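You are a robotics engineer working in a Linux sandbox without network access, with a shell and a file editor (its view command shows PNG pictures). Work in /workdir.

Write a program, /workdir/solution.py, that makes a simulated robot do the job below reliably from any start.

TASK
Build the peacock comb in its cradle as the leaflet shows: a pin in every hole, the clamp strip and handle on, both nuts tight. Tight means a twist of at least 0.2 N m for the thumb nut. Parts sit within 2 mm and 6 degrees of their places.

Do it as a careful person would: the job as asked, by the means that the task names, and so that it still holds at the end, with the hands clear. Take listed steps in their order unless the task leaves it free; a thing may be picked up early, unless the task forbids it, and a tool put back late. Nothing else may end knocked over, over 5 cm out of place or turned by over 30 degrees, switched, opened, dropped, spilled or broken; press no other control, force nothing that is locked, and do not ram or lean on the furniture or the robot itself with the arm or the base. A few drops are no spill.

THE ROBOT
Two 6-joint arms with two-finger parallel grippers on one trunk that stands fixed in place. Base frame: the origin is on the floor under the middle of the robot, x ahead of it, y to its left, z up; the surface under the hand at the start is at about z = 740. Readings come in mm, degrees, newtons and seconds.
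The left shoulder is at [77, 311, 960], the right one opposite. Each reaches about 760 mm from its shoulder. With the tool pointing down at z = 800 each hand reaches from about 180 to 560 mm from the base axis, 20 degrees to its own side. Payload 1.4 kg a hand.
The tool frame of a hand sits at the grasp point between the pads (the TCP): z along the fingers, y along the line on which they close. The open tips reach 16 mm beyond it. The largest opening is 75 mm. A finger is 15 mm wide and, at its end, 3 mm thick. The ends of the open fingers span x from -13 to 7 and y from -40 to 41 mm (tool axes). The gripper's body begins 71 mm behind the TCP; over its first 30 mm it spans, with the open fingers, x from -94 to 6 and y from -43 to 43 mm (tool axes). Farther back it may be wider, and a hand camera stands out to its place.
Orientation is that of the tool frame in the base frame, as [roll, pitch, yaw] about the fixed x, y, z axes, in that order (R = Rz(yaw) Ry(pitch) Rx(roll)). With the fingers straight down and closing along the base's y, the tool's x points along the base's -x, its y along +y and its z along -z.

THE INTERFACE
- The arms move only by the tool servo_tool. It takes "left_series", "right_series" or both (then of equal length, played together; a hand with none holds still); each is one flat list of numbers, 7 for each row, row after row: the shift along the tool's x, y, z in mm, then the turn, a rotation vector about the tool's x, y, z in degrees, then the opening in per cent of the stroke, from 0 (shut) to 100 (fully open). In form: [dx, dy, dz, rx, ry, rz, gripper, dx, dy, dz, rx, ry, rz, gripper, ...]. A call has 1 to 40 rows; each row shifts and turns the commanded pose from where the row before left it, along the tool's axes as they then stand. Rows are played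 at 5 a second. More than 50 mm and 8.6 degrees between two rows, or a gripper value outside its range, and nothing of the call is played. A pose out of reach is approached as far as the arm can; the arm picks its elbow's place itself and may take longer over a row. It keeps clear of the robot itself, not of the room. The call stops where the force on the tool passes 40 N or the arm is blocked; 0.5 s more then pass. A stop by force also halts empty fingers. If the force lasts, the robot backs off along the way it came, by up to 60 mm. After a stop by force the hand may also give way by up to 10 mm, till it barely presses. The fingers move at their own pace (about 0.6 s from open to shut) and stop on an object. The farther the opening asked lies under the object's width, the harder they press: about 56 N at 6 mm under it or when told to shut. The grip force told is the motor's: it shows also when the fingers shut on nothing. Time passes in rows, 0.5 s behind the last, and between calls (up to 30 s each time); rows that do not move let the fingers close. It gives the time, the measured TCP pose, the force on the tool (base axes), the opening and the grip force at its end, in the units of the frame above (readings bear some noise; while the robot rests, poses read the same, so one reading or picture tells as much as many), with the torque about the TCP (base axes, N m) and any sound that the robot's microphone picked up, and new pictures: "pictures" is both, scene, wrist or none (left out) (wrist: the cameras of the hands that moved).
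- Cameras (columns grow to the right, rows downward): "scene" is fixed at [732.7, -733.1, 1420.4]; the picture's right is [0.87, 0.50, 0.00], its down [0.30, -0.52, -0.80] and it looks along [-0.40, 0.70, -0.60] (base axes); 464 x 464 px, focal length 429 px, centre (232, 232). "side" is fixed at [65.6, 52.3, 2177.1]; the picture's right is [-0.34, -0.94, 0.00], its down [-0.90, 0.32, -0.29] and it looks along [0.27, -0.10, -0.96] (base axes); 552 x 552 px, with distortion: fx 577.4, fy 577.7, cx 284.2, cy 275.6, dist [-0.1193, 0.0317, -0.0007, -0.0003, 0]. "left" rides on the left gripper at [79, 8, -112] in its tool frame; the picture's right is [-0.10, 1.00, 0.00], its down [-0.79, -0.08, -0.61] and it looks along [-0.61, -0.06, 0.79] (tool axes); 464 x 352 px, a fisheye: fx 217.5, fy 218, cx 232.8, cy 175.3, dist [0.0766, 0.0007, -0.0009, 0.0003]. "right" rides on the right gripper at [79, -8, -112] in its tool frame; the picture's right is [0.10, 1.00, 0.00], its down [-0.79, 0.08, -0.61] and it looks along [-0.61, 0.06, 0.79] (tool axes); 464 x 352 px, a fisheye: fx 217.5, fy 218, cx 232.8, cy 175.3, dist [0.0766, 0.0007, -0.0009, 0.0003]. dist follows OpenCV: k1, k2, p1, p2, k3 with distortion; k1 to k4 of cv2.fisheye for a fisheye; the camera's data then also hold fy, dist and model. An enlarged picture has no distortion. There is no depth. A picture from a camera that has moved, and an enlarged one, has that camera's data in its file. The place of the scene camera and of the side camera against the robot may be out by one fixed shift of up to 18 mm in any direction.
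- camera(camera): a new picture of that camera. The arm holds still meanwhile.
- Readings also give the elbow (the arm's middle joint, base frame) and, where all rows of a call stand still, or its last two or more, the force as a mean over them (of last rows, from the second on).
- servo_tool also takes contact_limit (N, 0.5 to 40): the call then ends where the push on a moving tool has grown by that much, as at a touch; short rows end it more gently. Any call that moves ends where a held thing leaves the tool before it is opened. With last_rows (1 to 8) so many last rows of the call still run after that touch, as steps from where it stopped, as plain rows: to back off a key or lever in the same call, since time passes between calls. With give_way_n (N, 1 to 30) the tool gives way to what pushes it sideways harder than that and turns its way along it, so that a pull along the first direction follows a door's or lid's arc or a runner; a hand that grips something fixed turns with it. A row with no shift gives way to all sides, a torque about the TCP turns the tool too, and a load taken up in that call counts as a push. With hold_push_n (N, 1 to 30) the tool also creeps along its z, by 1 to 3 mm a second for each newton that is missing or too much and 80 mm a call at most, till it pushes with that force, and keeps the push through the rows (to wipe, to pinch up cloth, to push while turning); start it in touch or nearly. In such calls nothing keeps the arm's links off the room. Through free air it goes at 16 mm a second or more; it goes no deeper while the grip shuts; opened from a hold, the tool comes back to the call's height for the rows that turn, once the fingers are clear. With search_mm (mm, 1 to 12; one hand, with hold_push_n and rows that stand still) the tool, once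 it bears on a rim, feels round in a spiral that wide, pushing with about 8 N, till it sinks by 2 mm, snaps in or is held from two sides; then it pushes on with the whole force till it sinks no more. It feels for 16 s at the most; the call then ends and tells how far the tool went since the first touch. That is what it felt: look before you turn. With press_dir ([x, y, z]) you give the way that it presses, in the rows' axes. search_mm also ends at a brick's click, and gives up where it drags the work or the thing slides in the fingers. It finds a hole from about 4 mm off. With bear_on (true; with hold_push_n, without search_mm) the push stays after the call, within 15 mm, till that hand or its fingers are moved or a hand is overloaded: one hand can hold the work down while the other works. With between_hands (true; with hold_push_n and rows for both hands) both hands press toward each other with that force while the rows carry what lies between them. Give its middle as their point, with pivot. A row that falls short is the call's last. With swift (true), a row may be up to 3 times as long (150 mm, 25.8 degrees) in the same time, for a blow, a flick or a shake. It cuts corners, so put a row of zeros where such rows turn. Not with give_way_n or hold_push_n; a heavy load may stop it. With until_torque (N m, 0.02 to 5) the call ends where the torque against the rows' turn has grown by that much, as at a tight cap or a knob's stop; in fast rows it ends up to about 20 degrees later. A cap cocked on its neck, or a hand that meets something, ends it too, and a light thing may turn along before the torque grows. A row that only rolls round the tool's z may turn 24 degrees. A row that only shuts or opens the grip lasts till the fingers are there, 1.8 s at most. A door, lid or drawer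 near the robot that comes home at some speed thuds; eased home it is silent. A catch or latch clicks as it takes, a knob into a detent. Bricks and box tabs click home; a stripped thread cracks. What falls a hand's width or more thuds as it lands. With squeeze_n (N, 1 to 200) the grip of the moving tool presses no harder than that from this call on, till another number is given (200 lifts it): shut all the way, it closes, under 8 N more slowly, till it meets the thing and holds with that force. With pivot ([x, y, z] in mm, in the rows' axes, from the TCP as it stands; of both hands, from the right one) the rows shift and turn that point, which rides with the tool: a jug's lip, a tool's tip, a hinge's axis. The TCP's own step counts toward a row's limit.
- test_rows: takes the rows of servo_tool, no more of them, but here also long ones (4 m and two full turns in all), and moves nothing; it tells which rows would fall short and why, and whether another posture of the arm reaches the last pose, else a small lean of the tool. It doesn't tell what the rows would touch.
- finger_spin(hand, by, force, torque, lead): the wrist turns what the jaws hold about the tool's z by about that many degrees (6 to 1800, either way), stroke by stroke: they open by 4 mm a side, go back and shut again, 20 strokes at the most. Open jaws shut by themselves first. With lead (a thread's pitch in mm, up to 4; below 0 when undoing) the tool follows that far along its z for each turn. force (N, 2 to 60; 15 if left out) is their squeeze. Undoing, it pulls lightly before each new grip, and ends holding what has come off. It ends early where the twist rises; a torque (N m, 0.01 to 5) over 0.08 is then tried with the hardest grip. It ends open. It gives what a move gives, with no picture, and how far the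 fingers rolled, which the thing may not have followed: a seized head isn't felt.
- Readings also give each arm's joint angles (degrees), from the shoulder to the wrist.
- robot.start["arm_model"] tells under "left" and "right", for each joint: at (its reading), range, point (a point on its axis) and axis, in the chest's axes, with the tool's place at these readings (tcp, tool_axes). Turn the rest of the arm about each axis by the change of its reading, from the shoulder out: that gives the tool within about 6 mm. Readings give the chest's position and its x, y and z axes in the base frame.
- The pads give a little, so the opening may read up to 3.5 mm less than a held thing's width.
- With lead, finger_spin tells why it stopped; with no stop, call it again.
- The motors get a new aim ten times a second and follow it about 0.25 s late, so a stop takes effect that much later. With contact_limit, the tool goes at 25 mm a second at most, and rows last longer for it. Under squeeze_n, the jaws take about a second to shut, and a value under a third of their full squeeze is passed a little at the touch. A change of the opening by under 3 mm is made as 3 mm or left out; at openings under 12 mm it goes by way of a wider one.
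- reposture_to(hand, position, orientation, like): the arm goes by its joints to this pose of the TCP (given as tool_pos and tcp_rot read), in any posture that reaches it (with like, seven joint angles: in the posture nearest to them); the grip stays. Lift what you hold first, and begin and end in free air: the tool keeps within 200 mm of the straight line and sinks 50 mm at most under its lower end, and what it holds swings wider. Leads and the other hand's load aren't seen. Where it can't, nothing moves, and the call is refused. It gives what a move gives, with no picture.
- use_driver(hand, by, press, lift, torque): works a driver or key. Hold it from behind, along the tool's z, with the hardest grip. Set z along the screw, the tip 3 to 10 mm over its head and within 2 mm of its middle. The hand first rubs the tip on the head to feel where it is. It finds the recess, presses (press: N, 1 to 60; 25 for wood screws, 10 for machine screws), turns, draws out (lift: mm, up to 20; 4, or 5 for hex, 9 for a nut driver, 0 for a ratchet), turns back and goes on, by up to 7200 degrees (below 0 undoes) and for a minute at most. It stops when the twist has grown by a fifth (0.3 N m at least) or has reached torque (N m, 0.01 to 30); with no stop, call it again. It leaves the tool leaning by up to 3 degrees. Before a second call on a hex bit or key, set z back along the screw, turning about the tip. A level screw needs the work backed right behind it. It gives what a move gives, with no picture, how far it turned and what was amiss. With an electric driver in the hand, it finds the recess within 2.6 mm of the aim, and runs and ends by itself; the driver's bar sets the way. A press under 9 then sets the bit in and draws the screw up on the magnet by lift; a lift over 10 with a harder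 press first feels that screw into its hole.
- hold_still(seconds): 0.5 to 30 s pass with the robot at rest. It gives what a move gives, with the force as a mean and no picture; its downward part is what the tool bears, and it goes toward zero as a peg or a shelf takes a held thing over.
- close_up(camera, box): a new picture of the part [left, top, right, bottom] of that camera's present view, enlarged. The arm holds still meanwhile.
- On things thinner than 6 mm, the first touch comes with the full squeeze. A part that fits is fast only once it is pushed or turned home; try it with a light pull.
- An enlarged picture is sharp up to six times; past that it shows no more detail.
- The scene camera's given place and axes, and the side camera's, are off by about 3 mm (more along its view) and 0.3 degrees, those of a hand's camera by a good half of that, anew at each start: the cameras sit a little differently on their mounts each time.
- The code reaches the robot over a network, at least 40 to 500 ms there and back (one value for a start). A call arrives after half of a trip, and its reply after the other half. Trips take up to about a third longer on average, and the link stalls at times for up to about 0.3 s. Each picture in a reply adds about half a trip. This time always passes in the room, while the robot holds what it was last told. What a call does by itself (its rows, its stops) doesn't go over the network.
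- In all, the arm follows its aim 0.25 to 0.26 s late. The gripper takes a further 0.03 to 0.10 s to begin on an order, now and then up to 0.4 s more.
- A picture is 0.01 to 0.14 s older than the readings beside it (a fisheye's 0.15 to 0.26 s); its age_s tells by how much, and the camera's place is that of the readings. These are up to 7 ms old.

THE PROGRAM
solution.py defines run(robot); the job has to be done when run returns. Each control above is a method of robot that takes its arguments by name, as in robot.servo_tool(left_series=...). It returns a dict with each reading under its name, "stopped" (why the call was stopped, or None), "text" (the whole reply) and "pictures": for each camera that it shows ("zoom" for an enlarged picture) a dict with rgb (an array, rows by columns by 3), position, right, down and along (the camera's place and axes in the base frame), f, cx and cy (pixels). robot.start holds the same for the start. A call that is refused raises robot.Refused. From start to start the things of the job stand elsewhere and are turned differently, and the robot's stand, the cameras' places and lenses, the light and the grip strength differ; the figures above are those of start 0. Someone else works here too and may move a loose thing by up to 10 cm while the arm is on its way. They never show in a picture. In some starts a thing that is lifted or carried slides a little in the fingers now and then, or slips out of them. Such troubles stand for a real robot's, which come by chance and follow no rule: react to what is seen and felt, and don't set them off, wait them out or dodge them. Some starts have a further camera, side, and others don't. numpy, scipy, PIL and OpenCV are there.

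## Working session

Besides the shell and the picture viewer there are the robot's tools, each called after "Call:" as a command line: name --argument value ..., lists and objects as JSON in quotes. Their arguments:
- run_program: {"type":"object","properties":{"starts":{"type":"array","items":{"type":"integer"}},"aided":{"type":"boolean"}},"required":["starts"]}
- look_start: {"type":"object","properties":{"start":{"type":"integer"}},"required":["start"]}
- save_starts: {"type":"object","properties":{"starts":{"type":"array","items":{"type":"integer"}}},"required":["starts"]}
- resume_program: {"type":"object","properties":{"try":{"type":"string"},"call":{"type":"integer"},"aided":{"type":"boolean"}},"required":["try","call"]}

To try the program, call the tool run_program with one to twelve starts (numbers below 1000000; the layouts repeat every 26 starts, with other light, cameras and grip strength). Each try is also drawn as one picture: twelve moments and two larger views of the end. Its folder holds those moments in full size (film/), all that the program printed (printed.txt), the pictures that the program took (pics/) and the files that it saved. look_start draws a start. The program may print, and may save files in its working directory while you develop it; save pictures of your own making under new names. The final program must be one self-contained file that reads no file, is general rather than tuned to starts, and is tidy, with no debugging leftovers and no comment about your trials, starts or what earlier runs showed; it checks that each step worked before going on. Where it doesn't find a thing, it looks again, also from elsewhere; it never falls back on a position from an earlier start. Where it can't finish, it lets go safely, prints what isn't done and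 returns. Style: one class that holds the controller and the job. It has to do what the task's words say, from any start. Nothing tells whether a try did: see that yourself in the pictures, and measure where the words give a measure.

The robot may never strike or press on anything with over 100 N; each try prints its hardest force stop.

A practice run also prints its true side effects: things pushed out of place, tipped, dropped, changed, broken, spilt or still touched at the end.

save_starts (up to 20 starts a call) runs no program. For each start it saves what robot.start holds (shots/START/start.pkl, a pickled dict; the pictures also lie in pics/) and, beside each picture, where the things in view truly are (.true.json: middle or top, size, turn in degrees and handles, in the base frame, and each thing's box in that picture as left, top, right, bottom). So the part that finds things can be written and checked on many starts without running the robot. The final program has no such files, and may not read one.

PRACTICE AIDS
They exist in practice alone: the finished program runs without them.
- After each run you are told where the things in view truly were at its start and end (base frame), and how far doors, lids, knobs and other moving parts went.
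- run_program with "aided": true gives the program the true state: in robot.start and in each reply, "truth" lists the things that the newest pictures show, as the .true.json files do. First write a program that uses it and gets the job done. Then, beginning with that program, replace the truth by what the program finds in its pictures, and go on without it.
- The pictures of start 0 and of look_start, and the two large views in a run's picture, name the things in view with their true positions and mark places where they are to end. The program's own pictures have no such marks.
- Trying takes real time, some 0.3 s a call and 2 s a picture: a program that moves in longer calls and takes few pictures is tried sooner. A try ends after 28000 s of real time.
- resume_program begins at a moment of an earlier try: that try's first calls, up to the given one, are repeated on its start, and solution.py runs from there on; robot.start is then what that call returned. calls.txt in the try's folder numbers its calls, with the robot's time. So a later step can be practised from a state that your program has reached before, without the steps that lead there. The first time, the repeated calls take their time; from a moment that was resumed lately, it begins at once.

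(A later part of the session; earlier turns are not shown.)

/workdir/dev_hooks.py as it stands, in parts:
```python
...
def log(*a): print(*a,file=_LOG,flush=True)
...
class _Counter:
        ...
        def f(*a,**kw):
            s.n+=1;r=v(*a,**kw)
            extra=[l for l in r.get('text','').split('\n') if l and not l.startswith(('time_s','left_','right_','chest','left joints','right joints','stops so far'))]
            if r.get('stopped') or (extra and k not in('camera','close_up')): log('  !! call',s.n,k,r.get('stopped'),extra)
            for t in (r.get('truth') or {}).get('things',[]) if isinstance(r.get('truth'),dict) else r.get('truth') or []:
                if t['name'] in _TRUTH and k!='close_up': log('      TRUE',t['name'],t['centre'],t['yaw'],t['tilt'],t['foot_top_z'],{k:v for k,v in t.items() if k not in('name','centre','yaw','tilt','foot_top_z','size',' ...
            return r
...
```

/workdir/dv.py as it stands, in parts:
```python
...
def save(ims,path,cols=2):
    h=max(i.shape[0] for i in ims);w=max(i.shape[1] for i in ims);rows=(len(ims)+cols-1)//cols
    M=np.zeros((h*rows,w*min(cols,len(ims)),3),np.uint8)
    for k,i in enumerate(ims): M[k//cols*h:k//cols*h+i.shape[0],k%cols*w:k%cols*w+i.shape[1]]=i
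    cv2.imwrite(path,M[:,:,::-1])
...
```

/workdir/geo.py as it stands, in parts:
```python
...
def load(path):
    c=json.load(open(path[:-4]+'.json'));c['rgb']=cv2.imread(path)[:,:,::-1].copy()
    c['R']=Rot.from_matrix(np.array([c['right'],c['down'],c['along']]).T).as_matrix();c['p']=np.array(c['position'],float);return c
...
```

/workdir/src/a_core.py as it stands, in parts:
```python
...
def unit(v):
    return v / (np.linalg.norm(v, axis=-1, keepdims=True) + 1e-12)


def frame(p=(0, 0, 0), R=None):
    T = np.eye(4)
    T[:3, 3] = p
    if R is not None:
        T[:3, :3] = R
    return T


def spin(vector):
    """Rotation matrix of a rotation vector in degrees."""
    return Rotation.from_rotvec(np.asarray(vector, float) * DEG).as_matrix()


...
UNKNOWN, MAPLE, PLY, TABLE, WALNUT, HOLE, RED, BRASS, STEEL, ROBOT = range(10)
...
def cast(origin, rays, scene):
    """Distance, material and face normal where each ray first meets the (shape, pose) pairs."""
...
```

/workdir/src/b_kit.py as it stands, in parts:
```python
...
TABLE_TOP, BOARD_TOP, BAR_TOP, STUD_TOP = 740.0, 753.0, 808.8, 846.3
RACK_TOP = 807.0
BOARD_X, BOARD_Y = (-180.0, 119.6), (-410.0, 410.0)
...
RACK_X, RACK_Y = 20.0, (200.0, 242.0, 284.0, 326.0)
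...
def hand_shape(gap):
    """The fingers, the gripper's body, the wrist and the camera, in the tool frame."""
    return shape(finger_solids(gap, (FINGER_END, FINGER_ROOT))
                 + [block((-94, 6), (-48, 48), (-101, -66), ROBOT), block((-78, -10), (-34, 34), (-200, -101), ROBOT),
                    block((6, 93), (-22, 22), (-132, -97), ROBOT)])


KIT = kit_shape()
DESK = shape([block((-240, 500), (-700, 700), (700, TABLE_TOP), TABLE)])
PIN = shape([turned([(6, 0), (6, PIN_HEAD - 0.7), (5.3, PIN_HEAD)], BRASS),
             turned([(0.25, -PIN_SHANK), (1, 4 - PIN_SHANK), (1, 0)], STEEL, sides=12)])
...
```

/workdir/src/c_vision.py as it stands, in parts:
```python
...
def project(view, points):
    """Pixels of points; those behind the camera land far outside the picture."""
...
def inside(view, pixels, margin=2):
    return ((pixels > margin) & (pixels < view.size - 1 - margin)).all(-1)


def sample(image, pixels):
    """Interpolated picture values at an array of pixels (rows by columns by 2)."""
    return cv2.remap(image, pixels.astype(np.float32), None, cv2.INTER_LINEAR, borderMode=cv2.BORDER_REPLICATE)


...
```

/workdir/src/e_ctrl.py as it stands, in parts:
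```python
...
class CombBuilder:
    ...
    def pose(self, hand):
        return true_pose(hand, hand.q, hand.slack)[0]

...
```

Call:
run_program --starts '[1,3,4,5,8,9,12,15]' --aided true

```text
start 1: the program ran to its end; ended at 38 s after 20 calls; force stops 0; side effects: none; picture: runs/024_start1/film.png
truly, at the start (base frame, mm): comb pin middle [531.0, 180.0, 788.0], turned -90.0 degrees; comb pin middle [531.0, 222.0, 788.0], turned -90.0 degrees; comb pin middle [531.0, 264.0, 788.0], turned -90.0 degrees; comb pin middle [531.0, 306.0, 788.0], turned -90.0 degrees; comb pin middle [531.0, -220.0, 788.0], turned -90.0 degrees; comb pin middle [531.0, -262.0, 788.0], turned -90.0 degrees; comb pin middle [531.0, -304.0, 788.0], turned -90.0 degrees; comb pin middle [531.0, -346.0, 788.0], turned -90.0 degrees; clamp strip middle [406.0, 180.0, 765.0], turned -90.0 degrees; comb handle middle [450.0, -450.0, 760.0], turned -8.0 degrees; thumb nut middle [336.0, 202.0, 760.0], turned 86.0 degrees; thumb nut middle [495.0, -203.0, 760.0], turned -40.0 degrees
truly, at the end (base frame, mm): comb pin middle [531.0, 180.0, 788.0], turned -90.0 degrees; comb pin middle [531.0, 222.0, 788.0], turned -90.0 degrees; comb pin middle [531.0, 264.0, 788.0], turned -90.0 degrees; comb pin middle [531.0, 306.0, 788.0], turned -90.0 degrees; comb pin middle [531.0, -220.0, 788.0], turned -90.0 degrees; comb pin middle [531.0, -262.0, 788.0], turned -90.0 degrees; comb pin middle [531.0, -304.0, 788.0], turned -90.0 degrees; comb pin middle [531.0, -346.0, 788.0], turned -90.0 degrees; clamp strip middle [406.0, 180.0, 765.0], turned -90.0 degrees; comb handle middle [450.0, -450.0, 760.0], turned -8.0 degrees; thumb nut middle [336.0, 202.0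, 760.0], turned 86.0 degrees; thumb nut middle [495.0, -203.0, 760.0], turned -40.0 degrees; comb bar middle [511.0, -20.0, 821.0], turned -90.0 degrees; kit board middle [481.0, -20.0, 773.0], turned -90.0 degrees

start 3: the program ran to its end; ended at 41 s after 20 calls; force stops 0; side effects: none; picture: runs/024_start3/film.png
truly, at the start (base frame, mm): comb pin middle [531.0, 230.0, 788.0], turned -90.0 degrees; comb pin middle [531.0, 272.0, 788.0], turned -90.0 degrees; comb pin middle [531.0, 314.0, 788.0], turned -90.0 degrees; comb pin middle [531.0, 356.0, 788.0], turned -90.0 degrees; comb pin middle [531.0, -170.0, 788.0], turned -90.0 degrees; comb pin middle [531.0, -212.0, 788.0], turned -90.0 degrees; comb pin middle [531.0, -254.0, 788.0], turned -90.0 degrees; comb pin middle [531.0, -296.0, 788.0], turned -90.0 degrees; clamp strip middle [406.0, 230.0, 765.0], turned -90.0 degrees; comb handle middle [436.0, -325.0, 770.0], turned -90.0 degrees; thumb nut middle [337.0, -124.0, 760.0], turned -175.0 degrees; thumb nut middle [348.0, 260.0, 760.0], turned -52.0 degrees; comb bar middle [511.0, 30.0, 821.0], turned -90.0 degrees; kit board middle [481.0, 30.0, 773.0], turned -90.0 degrees
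truly, at the end (base frame, mm): comb pin middle [531.0, 230.0, 788.0], turned -90.0 degrees; comb pin middle [531.0, 272.0, 788.0], turned -90.0 degrees; comb pin middle [531.0, 314.0, 788.0], turned -90.0 degrees; comb pin middle [531.0, 356.0, 788.0], turned -90.0 degrees; comb pin middle [531.0, -170.0, 788.0], turned -90.0 degrees; comb pin middle [531.0, -212.0, 788.0], turned -90.0 degrees; comb pin middle [531.0, -254.0, 788.0], turned -90.0 degrees; comb pin middle [531.0, -296.0, 788.0], turned -90.0 degrees; clamp strip middle [406.0, 230.0, 765.0], turned -90.0 degrees; comb handle middle [436.0, -325.0, 770.0], turned -90.0 degrees; thumb nut middle [337.0, -124.0, 760.0], turned -175.0 degrees; thumb nut middle [348.0, 260.0, 760.0], turned -52.0 degrees; comb bar middle [511.0, 30.0, 821.0], turned -90.0 degrees; kit board middle [481.0, 30.0, 773.0], turned -90.0 degrees

start 4: the program ran to its end; ended at 40 s after 20 calls; force stops 0; side effects: none; picture: runs/024_start4/film.png
truly, at the start (base frame, mm): comb pin middle [531.0, 180.0, 788.0], turned -90.0 degrees; comb pin middle [531.0, 222.0, 788.0], turned -90.0 degrees; comb pin middle [531.0, 264.0, 788.0], turned -90.0 degrees; comb pin middle [531.0, 306.0, 788.0], turned -90.0 degrees; comb pin middle [531.0, -220.0, 788.0], turned -90.0 degrees; comb pin middle [531.0, -262.0, 788.0], turned -90.0 degrees; comb pin middle [531.0, -304.0, 788.0], turned -90.0 degrees; comb pin middle [531.0, -346.0, 788.0], turned -90.0 degrees; clamp strip middle [406.0, 180.0, 765.0], turned -90.0 degrees; comb handle middle [406.0, -220.0, 775.0], turned -90.0 degrees; thumb nut middle [466.0, -125.0, 760.0], turned 28.0 degrees; thumb nut middle [321.0, -119.0, 752.0],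 turned 163.0 degrees
truly, at the end (base frame, mm): comb pin middle [531.0, 180.0, 788.0], turned -90.0 degrees; comb pin middle [531.0, 222.0, 788.0], turned -90.0 degrees; comb pin middle [531.0, 264.0, 788.0], turned -90.0 degrees; comb pin middle [531.0, 306.0, 788.0], turned -90.0 degrees; comb pin middle [531.0, -220.0, 788.0], turned -90.0 degrees; comb pin middle [531.0, -262.0, 788.0], turned -90.0 degrees; comb pin middle [531.0, -304.0, 788.0], turned -90.0 degrees; comb pin middle [531.0, -346.0, 788.0], turned -90.0 degrees; clamp strip middle [406.0, 180.0, 765.0], turned -90.0 degrees; comb handle middle [406.0, -220.0, 775.0], turned -90.0 degrees; thumb nut middle [466.0, -125.0, 760.0], turned 28.0 degrees; thumb nut middle [321.0, -119.0, 752.0], turned 163.0 degrees; comb bar middle [511.0, -20.0, 821.0], turned -90.0 degrees; kit board middle [481.0, -20.0, 773.0], turned -90.0 degrees

start 5: the program ran to its end; ended at 50 s after 20 calls; force stops 0; side effects: none; picture: runs/024_start5/film.png
truly, at the start (base frame, mm): comb pin middle [531.0, 130.0, 788.0], turned -90.0 degrees; comb pin middle [531.0, 172.0, 788.0], turned -90.0 degrees; comb pin middle [531.0, 214.0, 788.0], turned -90.0 degrees; comb pin middle [531.0, 256.0, 788.0], turned -90.0 degrees; comb pin middle [531.0, -270.0, 788.0], turned -90.0 degrees; comb pin middle [531.0, -312.0, 788.0], turned -90.0 degrees; comb pin middle [531.0, -354.0, 788.0], turned -90.0 degrees; comb pin middle [531.0, -396.0, 788.0], turned -90.0 degrees; clamp strip middle [406.0, 130.0, 765.0], turned -90.0 degrees; comb handle middle [336.0, -291.0, 770.0], turned -109.0 degrees; thumb nut middle [315.0, 63.0, 753.0], turned 90.0 degrees; thumb nut middle [469.0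, 118.0, 760.0], turned -108.0 degrees; comb bar middle [511.0, -70.0, 821.0], turned -90.0 degrees; kit board middle [481.0, -70.0, 773.0], turned -90.0 degrees
truly, at the end (base frame, mm): comb pin middle [531.0, 130.0, 788.0], turned -90.0 degrees; comb pin middle [531.0, 172.0, 788.0], turned -90.0 degrees; comb pin middle [531.0, 214.0, 788.0], turned -90.0 degrees; comb pin middle [531.0, 256.0, 788.0], turned -90.0 degrees; comb pin middle [531.0, -270.0, 788.0], turned -90.0 degrees; comb pin middle [531.0, -312.0, 788.0], turned -90.0 degrees; comb pin middle [531.0, -354.0, 788.0], turned -90.0 degrees; comb pin middle [531.0, -396.0, 788.0], turned -90.0 degrees; clamp strip middle [406.0, 130.0, 765.0], turned -90.0 degrees; comb handle middle [336.0, -291.0, 770.0], turned -109.0 degrees; thumb nut middle [315.0, 63.0, 753.0], turned 90.0 degrees; thumb nut middle [469.0, 118.0, 760.0], turned -108.0 degrees; comb bar middle [511.0, -70.0, 821.0], turned -90.0 degrees; kit board middle [481.0, -70.0, 773.0], turned -90.0 degrees

start 8: the program ran to its end; ended at 41 s after 20 calls; force stops 0; side effects: none; picture: runs/024_start8/film.png
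truly, at the start (base frame, mm): comb pin middle [531.0, 230.0, 788.0], turned -90.0 degrees; comb pin middle [531.0, 272.0, 788.0], turned -90.0 degrees; comb pin middle [531.0, 314.0, 788.0], turned -90.0 degrees; comb pin middle [531.0, 356.0, 788.0], turned -90.0 degrees; comb pin middle [531.0, -170.0, 788.0], turned -90.0 degrees; comb pin middle [531.0, -212.0, 788.0], turned -90.0 degrees; comb pin middle [531.0, -254.0, 788.0], turned -90.0 degrees; comb pin middle [531.0, -296.0, 788.0], turned -90.0 degrees; clamp strip middle [406.0, 230.0, 765.0], turned -90.0 degrees; comb handle middle [387.0, -286.0, 775.0], turned -127.0 degrees; thumb nut middle [466.0, -29.0, 760.0], turned 74.0 degrees; thumb nut middle [320.0, 8.0, 751.0], turned 31.0 degrees
truly, at the end (base frame, mm): comb pin middle [531.0, 230.0, 788.0], turned -90.0 degrees; comb pin middle [531.0, 272.0, 788.0], turned -90.0 degrees; comb pin middle [531.0, 314.0, 788.0], turned -90.0 degrees; comb pin middle [531.0, 356.0, 788.0], turned -90.0 degrees; comb pin middle [531.0, -170.0, 788.0], turned -90.0 degrees; comb pin middle [531.0, -212.0, 788.0], turned -90.0 degrees; comb pin middle [531.0, -254.0, 788.0], turned -90.0 degrees; comb pin middle [531.0, -296.0, 788.0], turned -90.0 degrees; clamp strip middle [406.0, 230.0, 765.0], turned -90.0 degrees; comb handle middle [387.0, -286.0, 775.0], turned -127.0 degrees; thumb nut middle [466.0, -29.0, 760.0], turned 74.0 degrees; thumb nut middle [320.0, 8.0, 751.0], turned 31.0 degrees; comb bar middle [511.0, 30.0, 821.0], turned -90.0 degrees; kit board middle [481.0, 30.0, 773.0], turned -90.0 degrees

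start 9: the program ran to its end; ended at 41 s after 20 calls; force stops 0; side effects: none; picture: runs/024_start9/film.png
truly, at the start (base frame, mm): comb pin middle [531.0, 280.0, 788.0], turned -90.0 degrees; comb pin middle [531.0, 322.0, 788.0], turned -90.0 degrees; comb pin middle [531.0, 364.0, 788.0], turned -90.0 degrees; comb pin middle [531.0, 406.0, 788.0], turned -90.0 degrees; comb pin middle [531.0, -120.0, 788.0], turned -90.0 degrees; comb pin middle [531.0, -162.0, 788.0], turned -90.0 degrees; comb pin middle [531.0, -204.0, 788.0], turned -90.0 degrees; comb pin middle [531.0, -246.0, 788.0], turned -90.0 degrees; clamp strip middle [406.0, 280.0, 765.0], turned -90.0 degrees; comb handle middle [445.0, -235.0, 775.0], turned -87.0 degrees; thumb nut middle [336.0, 314.0, 760.0], turned -117.0 degrees; thumb nut middle [317.0, 79.0, 747.0], turned -85.0 degrees; comb bar middle [511.0, 80.0, 821.0], turned -90.0 degrees; kit board middle [481.0, 80.0, 773.0], turned -90.0 degrees
truly, at the end (base frame, mm): comb pin middle [531.0, 280.0, 788.0], turned -90.0 degrees; comb pin middle [531.0, 322.0, 788.0], turned -90.0 degrees; comb pin middle [531.0, 364.0, 788.0], turned -90.0 degrees; comb pin middle [531.0, 406.0, 788.0], turned -90.0 degrees; comb pin middle [531.0, -120.0, 788.0], turned -90.0 degrees; comb pin middle [531.0, -162.0, 788.0], turned -90.0 degrees; comb pin middle [531.0, -204.0, 788.0], turned -90.0 degrees; comb pin middle [531.0, -246.0, 788.0], turned -90.0 degrees; clamp strip middle [406.0, 280.0, 765.0], turned -90.0 degrees; comb handle middle [445.0, -235.0, 775.0], turned -87.0 degrees; thumb nut middle [336.0, 314.0, 760.0], turned -117.0 degrees; thumb nut middle [317.0, 79.0, 747.0], turned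 -85.0 degrees; comb bar middle [511.0, 80.0, 821.0], turned -90.0 degrees; kit board middle [481.0, 80.0, 773.0], turned -90.0 degrees

start 12: the program ran to its end; ended at 51 s after 20 calls; force stops 0; side effects: none; picture: runs/024_start12/film.png
truly, at the start (base frame, mm): comb pin middle [531.0, 130.0, 788.0], turned -90.0 degrees; comb pin middle [531.0, 172.0, 788.0], turned -90.0 degrees; comb pin middle [531.0, 214.0, 788.0], turned -90.0 degrees; comb pin middle [531.0, 256.0, 788.0], turned -90.0 degrees; comb pin middle [531.0, -270.0, 788.0], turned -90.0 degrees; comb pin middle [531.0, -312.0, 788.0], turned -90.0 degrees; comb pin middle [531.0, -354.0, 788.0], turned -90.0 degrees; comb pin middle [531.0, -396.0, 788.0], turned -90.0 degrees; clamp strip middle [406.0, 130.0, 765.0], turned -90.0 degrees; comb handle middle [357.0, -167.0, 775.0], turned -77.0 degrees; thumb nut middle [449.0, -214.0, 760.0], turned 48.0 degrees; thumb nut middle [318.0, 78.0, 749.0], turned 31.0 degrees; comb bar middle [511.0, -70.0, 821.0], turned -90.0 degrees; kit board middle [481.0, -70.0, 773.0], turned -90.0 degrees
truly, at the end (base frame, mm): comb pin middle [531.0, 130.0, 788.0], turned -90.0 degrees; comb pin middle [531.0, 172.0, 788.0], turned -90.0 degrees; comb pin middle [531.0, 214.0, 788.0], turned -90.0 degrees; comb pin middle [531.0, 256.0, 788.0], turned -90.0 degrees; comb pin middle [531.0, -270.0, 788.0], turned -90.0 degrees; comb pin middle [531.0, -312.0, 788.0], turned -90.0 degrees; comb pin middle [531.0, -354.0, 788.0], turned -90.0 degrees; comb pin middle [531.0, -396.0, 788.0], turned -90.0 degrees; clamp strip middle [406.0, 130.0, 765.0], turned -90.0 degrees; comb handle middle [357.0, -167.0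, 775.0], turned -77.0 degrees; thumb nut middle [449.0, -214.0, 760.0], turned 48.0 degrees; thumb nut middle [318.0, 78.0, 749.0], turned 31.0 degrees; comb bar middle [511.0, -70.0, 821.0], turned -90.0 degrees; kit board middle [481.0, -70.0, 773.0], turned -90.0 degrees

start 15: the program ran to its end; ended at 45 s after 20 calls; force stops 0; side effects: none; picture: runs/024_start15/film.png
truly, at the start (base frame, mm): comb pin middle [531.0, 230.0, 788.0], turned -90.0 degrees; comb pin middle [531.0, 272.0, 788.0], turned -90.0 degrees; comb pin middle [531.0, 314.0, 788.0], turned -90.0 degrees; comb pin middle [531.0, 356.0, 788.0], turned -90.0 degrees; comb pin middle [531.0, -170.0, 788.0], turned -90.0 degrees; comb pin middle [531.0, -212.0, 788.0], turned -90.0 degrees; comb pin middle [531.0, -254.0, 788.0], turned -90.0 degrees; comb pin middle [531.0, -296.0, 788.0], turned -90.0 degrees; clamp strip middle [406.0, 230.0, 765.0], turned -90.0 degrees; comb handle middle [371.0, -270.0, 775.0], turned -106.0 degrees; thumb nut middle [316.0, -53.0, 753.0], turned 90.0 degrees; thumb nut middle [456.0, -112.0, 760.0], turned -127.0 degrees; comb bar middle [511.0, 30.0, 821.0], turned -90.0 degrees; kit board middle [481.0, 30.0, 773.0], turned -90.0 degrees
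truly, at the end (base frame, mm): comb pin middle [531.0, 230.0, 788.0], turned -90.0 degrees; comb pin middle [531.0, 272.0, 788.0], turned -90.0 degrees; comb pin middle [531.0, 314.0, 788.0], turned -90.0 degrees; comb pin middle [531.0, 356.0, 788.0], turned -90.0 degrees; comb pin middle [531.0, -170.0, 788.0], turned -90.0 degrees; comb pin middle [531.0, -212.0, 788.0], turned -90.0 degrees; comb pin middle [531.0, -254.0, 788.0], turned -90.0 degrees; comb pin middle [531.0, -296.0, 788.0], turned -90.0 degrees; clamp strip middle [406.0, 230.0, 765.0], turned -90.0 degrees; comb handle middle [371.0, -270.0, 775.0], turned -106.0 degrees; thumb nut middle [316.0, -53.0, 753.0], turned 90.0 degrees; thumb nut middle [456.0, -112.0, 760.0], turned -127.0 degrees; comb bar middle [511.0, 30.0, 821.0], turned -90.0 degrees; kit board middle [481.0, 30.0, 773.0], turned -90.0 degrees
```

```bash
cd /workdir && cat >> dv.py <<'EOF'
def revive(v):
    if v is None: return None
    v.rgb=v.rgb.astype(np.float32);v.smooth=cv2.GaussianBlur(v.rgb,(0,0),0.6);v.hidden=[(hand_shape(round(g)),P) for g,P in v.hidden];return v
def survey(s,run='024'):
    views,zooms=pickle.load(open('/workdir/runs/%s_start%d/survey.pkl'%(run,s),'rb'))
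    return [revive(v) for v in views],[(t,c,[revive(v) for v in vs if v]) for t,c,vs in zooms]
EOF
python3 - <<'EOF'
exec(open('dv.py').read())
ims=[];zs=[]
for s in (1,3,4,5,8,9,12,15):
    views,zooms=survey(s)
    if s in (1,4,9): ims+=[v.rgb.astype(np.uint8)[:260] for v in views]
    for t,c,vs in zooms:
        if t['name']=='thumb nut' and (t['tilt']>5 or c[2]<755 or s==1): zs+=[cv2.resize(v.rgb.astype(np.uint8),(230,230),interpolation=cv2.INTER_AREA) for v in vs]
save(ims,'tmp/a.png',2);save(zs,'tmp/b.png',6)
EOF
```

```text
(no output)
```

View /workdir/tmp/a.png

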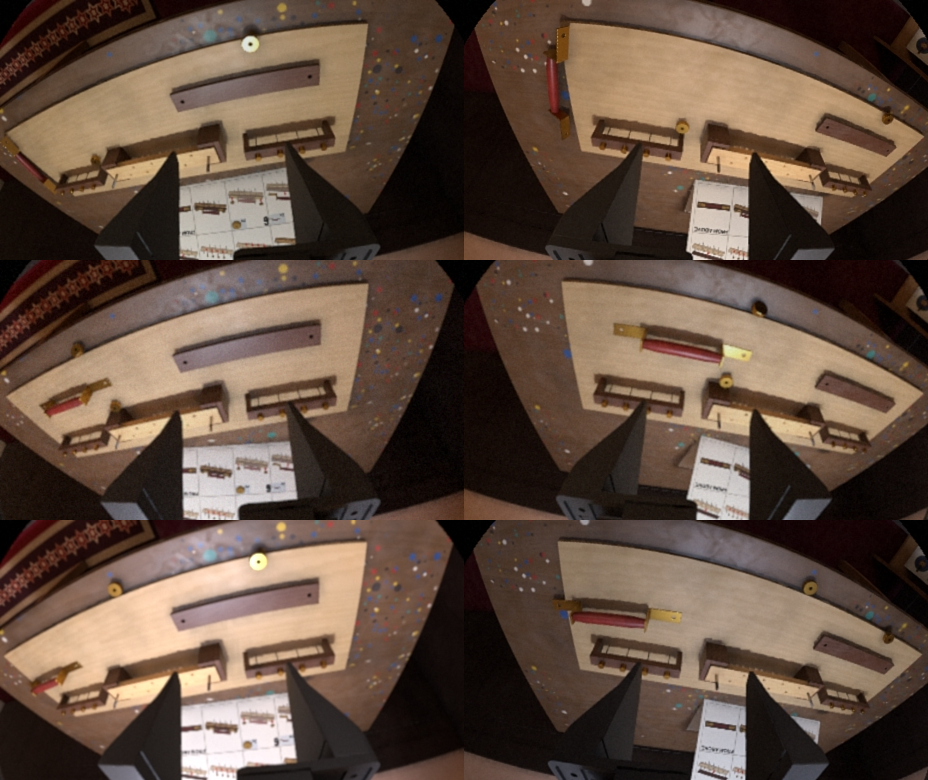

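View /workdir/tmp/b.png

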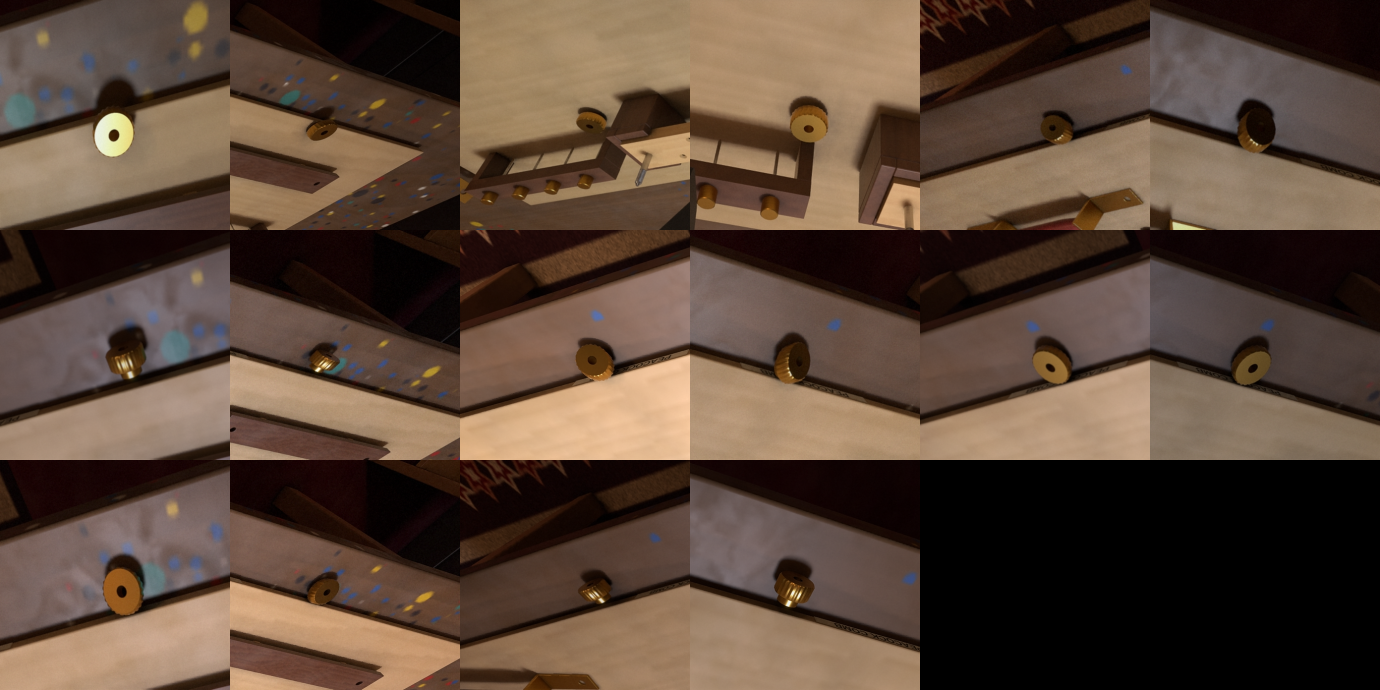

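```bash
cd /workdir && cat > tmp/det.py <<'EOF'
exec(open('/workdir/dv.py').read())
CELL=3.0
FLOOR_PLAN=np.moveaxis(np.mgrid[-237:190:CELL,-540:540:CELL],0,-1)
def ground(points):
    x,y=points[...,0],points[...,1]
    return np.where((x>BOARD_X[0])&(x<BOARD_X[1])&(np.abs(y)<BOARD_Y[1]),BOARD_TOP,TABLE_TOP)
def tints(view,scene,height=8):
    points=np.dstack([FLOOR_PLAN,cv2.blur(ground(FLOOR_PLAN),(5,5))+height])
    eye=view.pose[:3,3];pixels=project(view,points);far=np.linalg.norm(points-eye,axis=2)
    reach,material,normal=cast(eye,unit(points-eye).reshape(-1,3),[*scene,*view.hidden])
    material=np.where(normal[:,2]>0.9,material,UNKNOWN).reshape(far.shape)*inside(view,pixels)
    r,g,b=np.moveaxis(np.log(sample(view.smooth,pixels)+6),2,0)
    colour=np.dstack([g-b,r-g,(r+g)/2])
    odd,bare=np.zeros(colour.shape),np.zeros(far.shape)
    for zone in (PLY,TABLE):
        mask=cv2.erode((material==zone).astype(np.uint8),np.ones((3,3))).astype(float)
        usual=np.median(colour[mask>0],axis=0)
        for size in (1.0,0.7,0.5):
            plain=mask/(1+(np.linalg.norm((colour-usual)*(3,3,1),axis=2)/(0.5*size))**4)
            usual=cv2.GaussianBlur(colour*plain[...,None],(0,0),12)/(cv2.GaussianBlur(plain,(0,0),12)[...,None]+1e-9)
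        odd+=(colour-usual)*mask[...,None];bare+=mask
    yellow,red,light=np.moveaxis(odd,2,0)
    maps={BRASS:np.maximum((yellow-0.1)/0.35,(light-0.2)/0.25*(yellow>-0.25)*(red<0)),RED:(red-yellow-0.15)/0.4,WALNUT:(-light-0.25)/0.4*(yellow<0.1)}
    return {k:np.clip(m,0,1) for k,m in maps.items()},bare*(300/far)**4,sample(view.rgb,pixels)
def spots(sights,material,length,width,count):
    total=sum(m[material]*w for m,w,_ in sights);weight=sum(w for _,w,_ in sights)
    seen=np.minimum(1,weight/0.02);share=total/(weight+1e-9)*seen
    n=int(length/CELL/2)+2;u=np.moveaxis(np.mgrid[-n:n+1,-n:n+1],0,-1)*CELL
    yaws=np.arange(0,180,5) if length>width else [0]
    scores=[]
    for a in yaws:
        x,y=np.moveaxis(u@spin(Z*a)[:2,:2],-1,0)
        k=(np.hypot(x,np.maximum(np.abs(y)-(length-width)/2,0))<width/2).astype(float);k/=k.sum()
        scores.append(cv2.filter2D(share,-1,k,borderType=cv2.BORDER_CONSTANT)/(0.2+0.8*cv2.filter2D(seen,-1,k,borderType=cv2.BORDER_CONSTANT)))
    best,yaw=np.max(scores,0),np.argmax(scores,0);out=[]
    for _ in range(count):
        i=np.unravel_index(best.argmax(),best.shape)
        out.append((best[i],FLOOR_PLAN[i],yaws[yaw[i]]))
        best[np.linalg.norm(FLOOR_PLAN-FLOOR_PLAN[i],axis=2)<max(18,length/2)]=0
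    return out,share
if __name__=='__main__':
  ims=[]
  for s in (1,3,4,5,8,9,12,15):
    views,zooms=survey(s);t0=time.time()
    pins=[(PIN,frame((RACK_X,y*sd,RACK_TOP))) for sd in (1,-1) for y in RACK_Y]
    S=[tints(v,[(KIT,np.eye(4)),(DESK,np.eye(4))]+pins) for v in views]
    print(s,'%.1fs'%(time.time()-t0),[(t['name'][:7],c[:2].tolist(),t['yaw']+90) for t,c,_ in zooms])
    sh=[]
    for m,L,W,n in ((WALNUT,240,34,2),(RED,120,18,2),(BRASS,22,22,8)):
        o,share=spots(S,m,L,W,n);sh.append(share)
        print('   ',m,' '.join('%.2f(%d,%d,%d)'%(a,*p,y) for a,p,y in o))
    if s in (1,4,5,15):
        w=[x[1] for x in S];ims+=[np.where((w[0]>w[1])[...,None],S[0][2],S[1][2]).astype(np.uint8)[::-1,::-1],(np.dstack([sh[1]+sh[2],sh[2],sh[0]]).clip(0,1)*255).astype(np.uint8)[::-1,::-1]]
  save([cv2.resize(i,None,fx=1.8,fy=1.8) for i in ims],'tmp/a.png',2)
EOF
python3 tmp/det.py
```

```text
1 0.3s [('comb ha', [-61.0, -430.0], 82.0), ('thumb n', [-175.0, 222.0], 176.0), ('thumb n', [-16.0, -183.0], 50.0)]
    4 0.65(-114,207,0) 0.39(-114,327,0)
    6 0.99(-45,-447,80) 0.53(-105,-441,90)
    7 1.00(180,3,0) 1.00(180,-21,0) 1.00(180,249,0) 1.00(177,267,0) 1.00(177,285,0) 1.00(177,303,0) 1.00(180,39,0) 1.00(180,-60,0)
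3 0.3s [('comb ha', [-75.0, -355.0], 0.0), ('thumb n', [-174.0, -154.0], -85.0), ('thumb n', [-163.0, 230.0], 38.0)]
    4 0.65(-114,207,0) 0.38(-114,327,0)
    6 0.94(-57,-375,0) 0.59(-51,-435,10)
    7 1.00(177,15,0) 1.00(180,33,0) 1.00(174,51,0) 1.00(180,-3,0) 1.00(180,-51,0) 1.00(-78,-432,0) 0.98(-78,-450,0) 0.97(-78,-264,0)
4 0.3s [('comb ha', [-105.0, -200.0], 0.0), ('thumb n', [-45.0, -105.0], 118.0), ('thumb n', [-190.0, -99.0], 253.0)]
    4 0.65(-114,207,0) 0.39(-114,327,0)
    6 0.91(-90,-207,0) 0.54(-87,-267,0)
    7 1.00(180,-63,0) 1.00(180,-81,0) 0.99(180,-45,0) 0.95(183,-27,0) 0.94(-108,-276,0) 0.90(-108,-294,0) 0.89(-45,-105,0) 0.88(186,-9,0)
5 0.3s [('comb ha', [-175.0, -221.0], -19.0), ('thumb n', [-196.0, 133.0], 180.0), ('thumb n', [-42.0, 188.0], -18.0)]
    4 0.62(-114,207,0) 0.49(12,246,0)
    6 0.84(-168,-228,160) 0.45(-147,-171,160)
    7 0.99(-204,-300,0) 0.99(180,-216,0) 0.97(180,-168,0) 0.95(-42,189,0) 0.94(180,-198,0) 0.91(183,-150,0) 0.85(186,-132,0) 0.83(-210,-318,0)
8 0.3s [('comb ha', [-124.0, -316.0], -37.0), ('thumb n', [-45.0, -59.0], 164.0), ('thumb n', [-191.0, -22.0], 121.0)]
    4 0.62(-114,210,0) 0.37(-114,330,0)
    6 0.89(-114,-333,145) 0.56(-78,-285,145)
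    7 0.98(-45,-60,0) 0.94(-192,-405,0) 0.92(-81,-258,0) 0.91(-192,-21,0) 0.89(-171,-372,0) 0.84(-72,-240,0) 0.69(-27,-57,0) 0.66(-180,-390,0)
9 0.3s [('comb ha', [-66.0, -315.0], 3.0), ('thumb n', [-175.0, 234.0], -27.0), ('thumb n', [-194.0, -1.0], 5.0)]
    4 0.66(-114,207,0) 0.52(12,246,0)
    6 0.94(-45,-333,0) 0.59(-39,-393,10)
    7 1.00(180,-72,0) 0.99(-66,-390,0) 0.98(180,-54,0) 0.98(-60,-423,0) 0.97(180,-36,0) 0.97(183,12,0) 0.96(-195,0,0) 0.94(183,-18,0)
12 0.3s [('comb ha', [-154.0, -97.0], 13.0), ('thumb n', [-62.0, -144.0], 138.0), ('thumb n', [-193.0, 148.0], 121.0)]
    4 0.65(-114,207,0) 0.43(9,246,0)
    6 0.78(-141,-93,15) 0.47(-132,-153,10)
    7 0.98(180,24,0) 0.97(-195,147,0) 0.96(183,-21,0) 0.96(180,105,0) 0.96(180,135,0) 0.96(183,6,0) 0.95(183,-39,0) 0.95(183,66,0)
15 0.3s [('comb ha', [-140.0, -300.0], -16.0), ('thumb n', [-195.0, -83.0], 180.0), ('thumb n', [-55.0, -142.0], -37.0)]
    4 0.65(-114,207,0) 0.41(9,-246,0)
    6 0.94(-129,-318,165) 0.56(-114,-258,170)
    7 0.98(-165,-375,0) 0.95(183,-246,0) 0.94(-54,-144,0) 0.93(186,-228,0) 0.88(186,-210,0) 0.85(-171,-393,0) 0.84(-192,-81,0) 0.81(189,-192,0)
```

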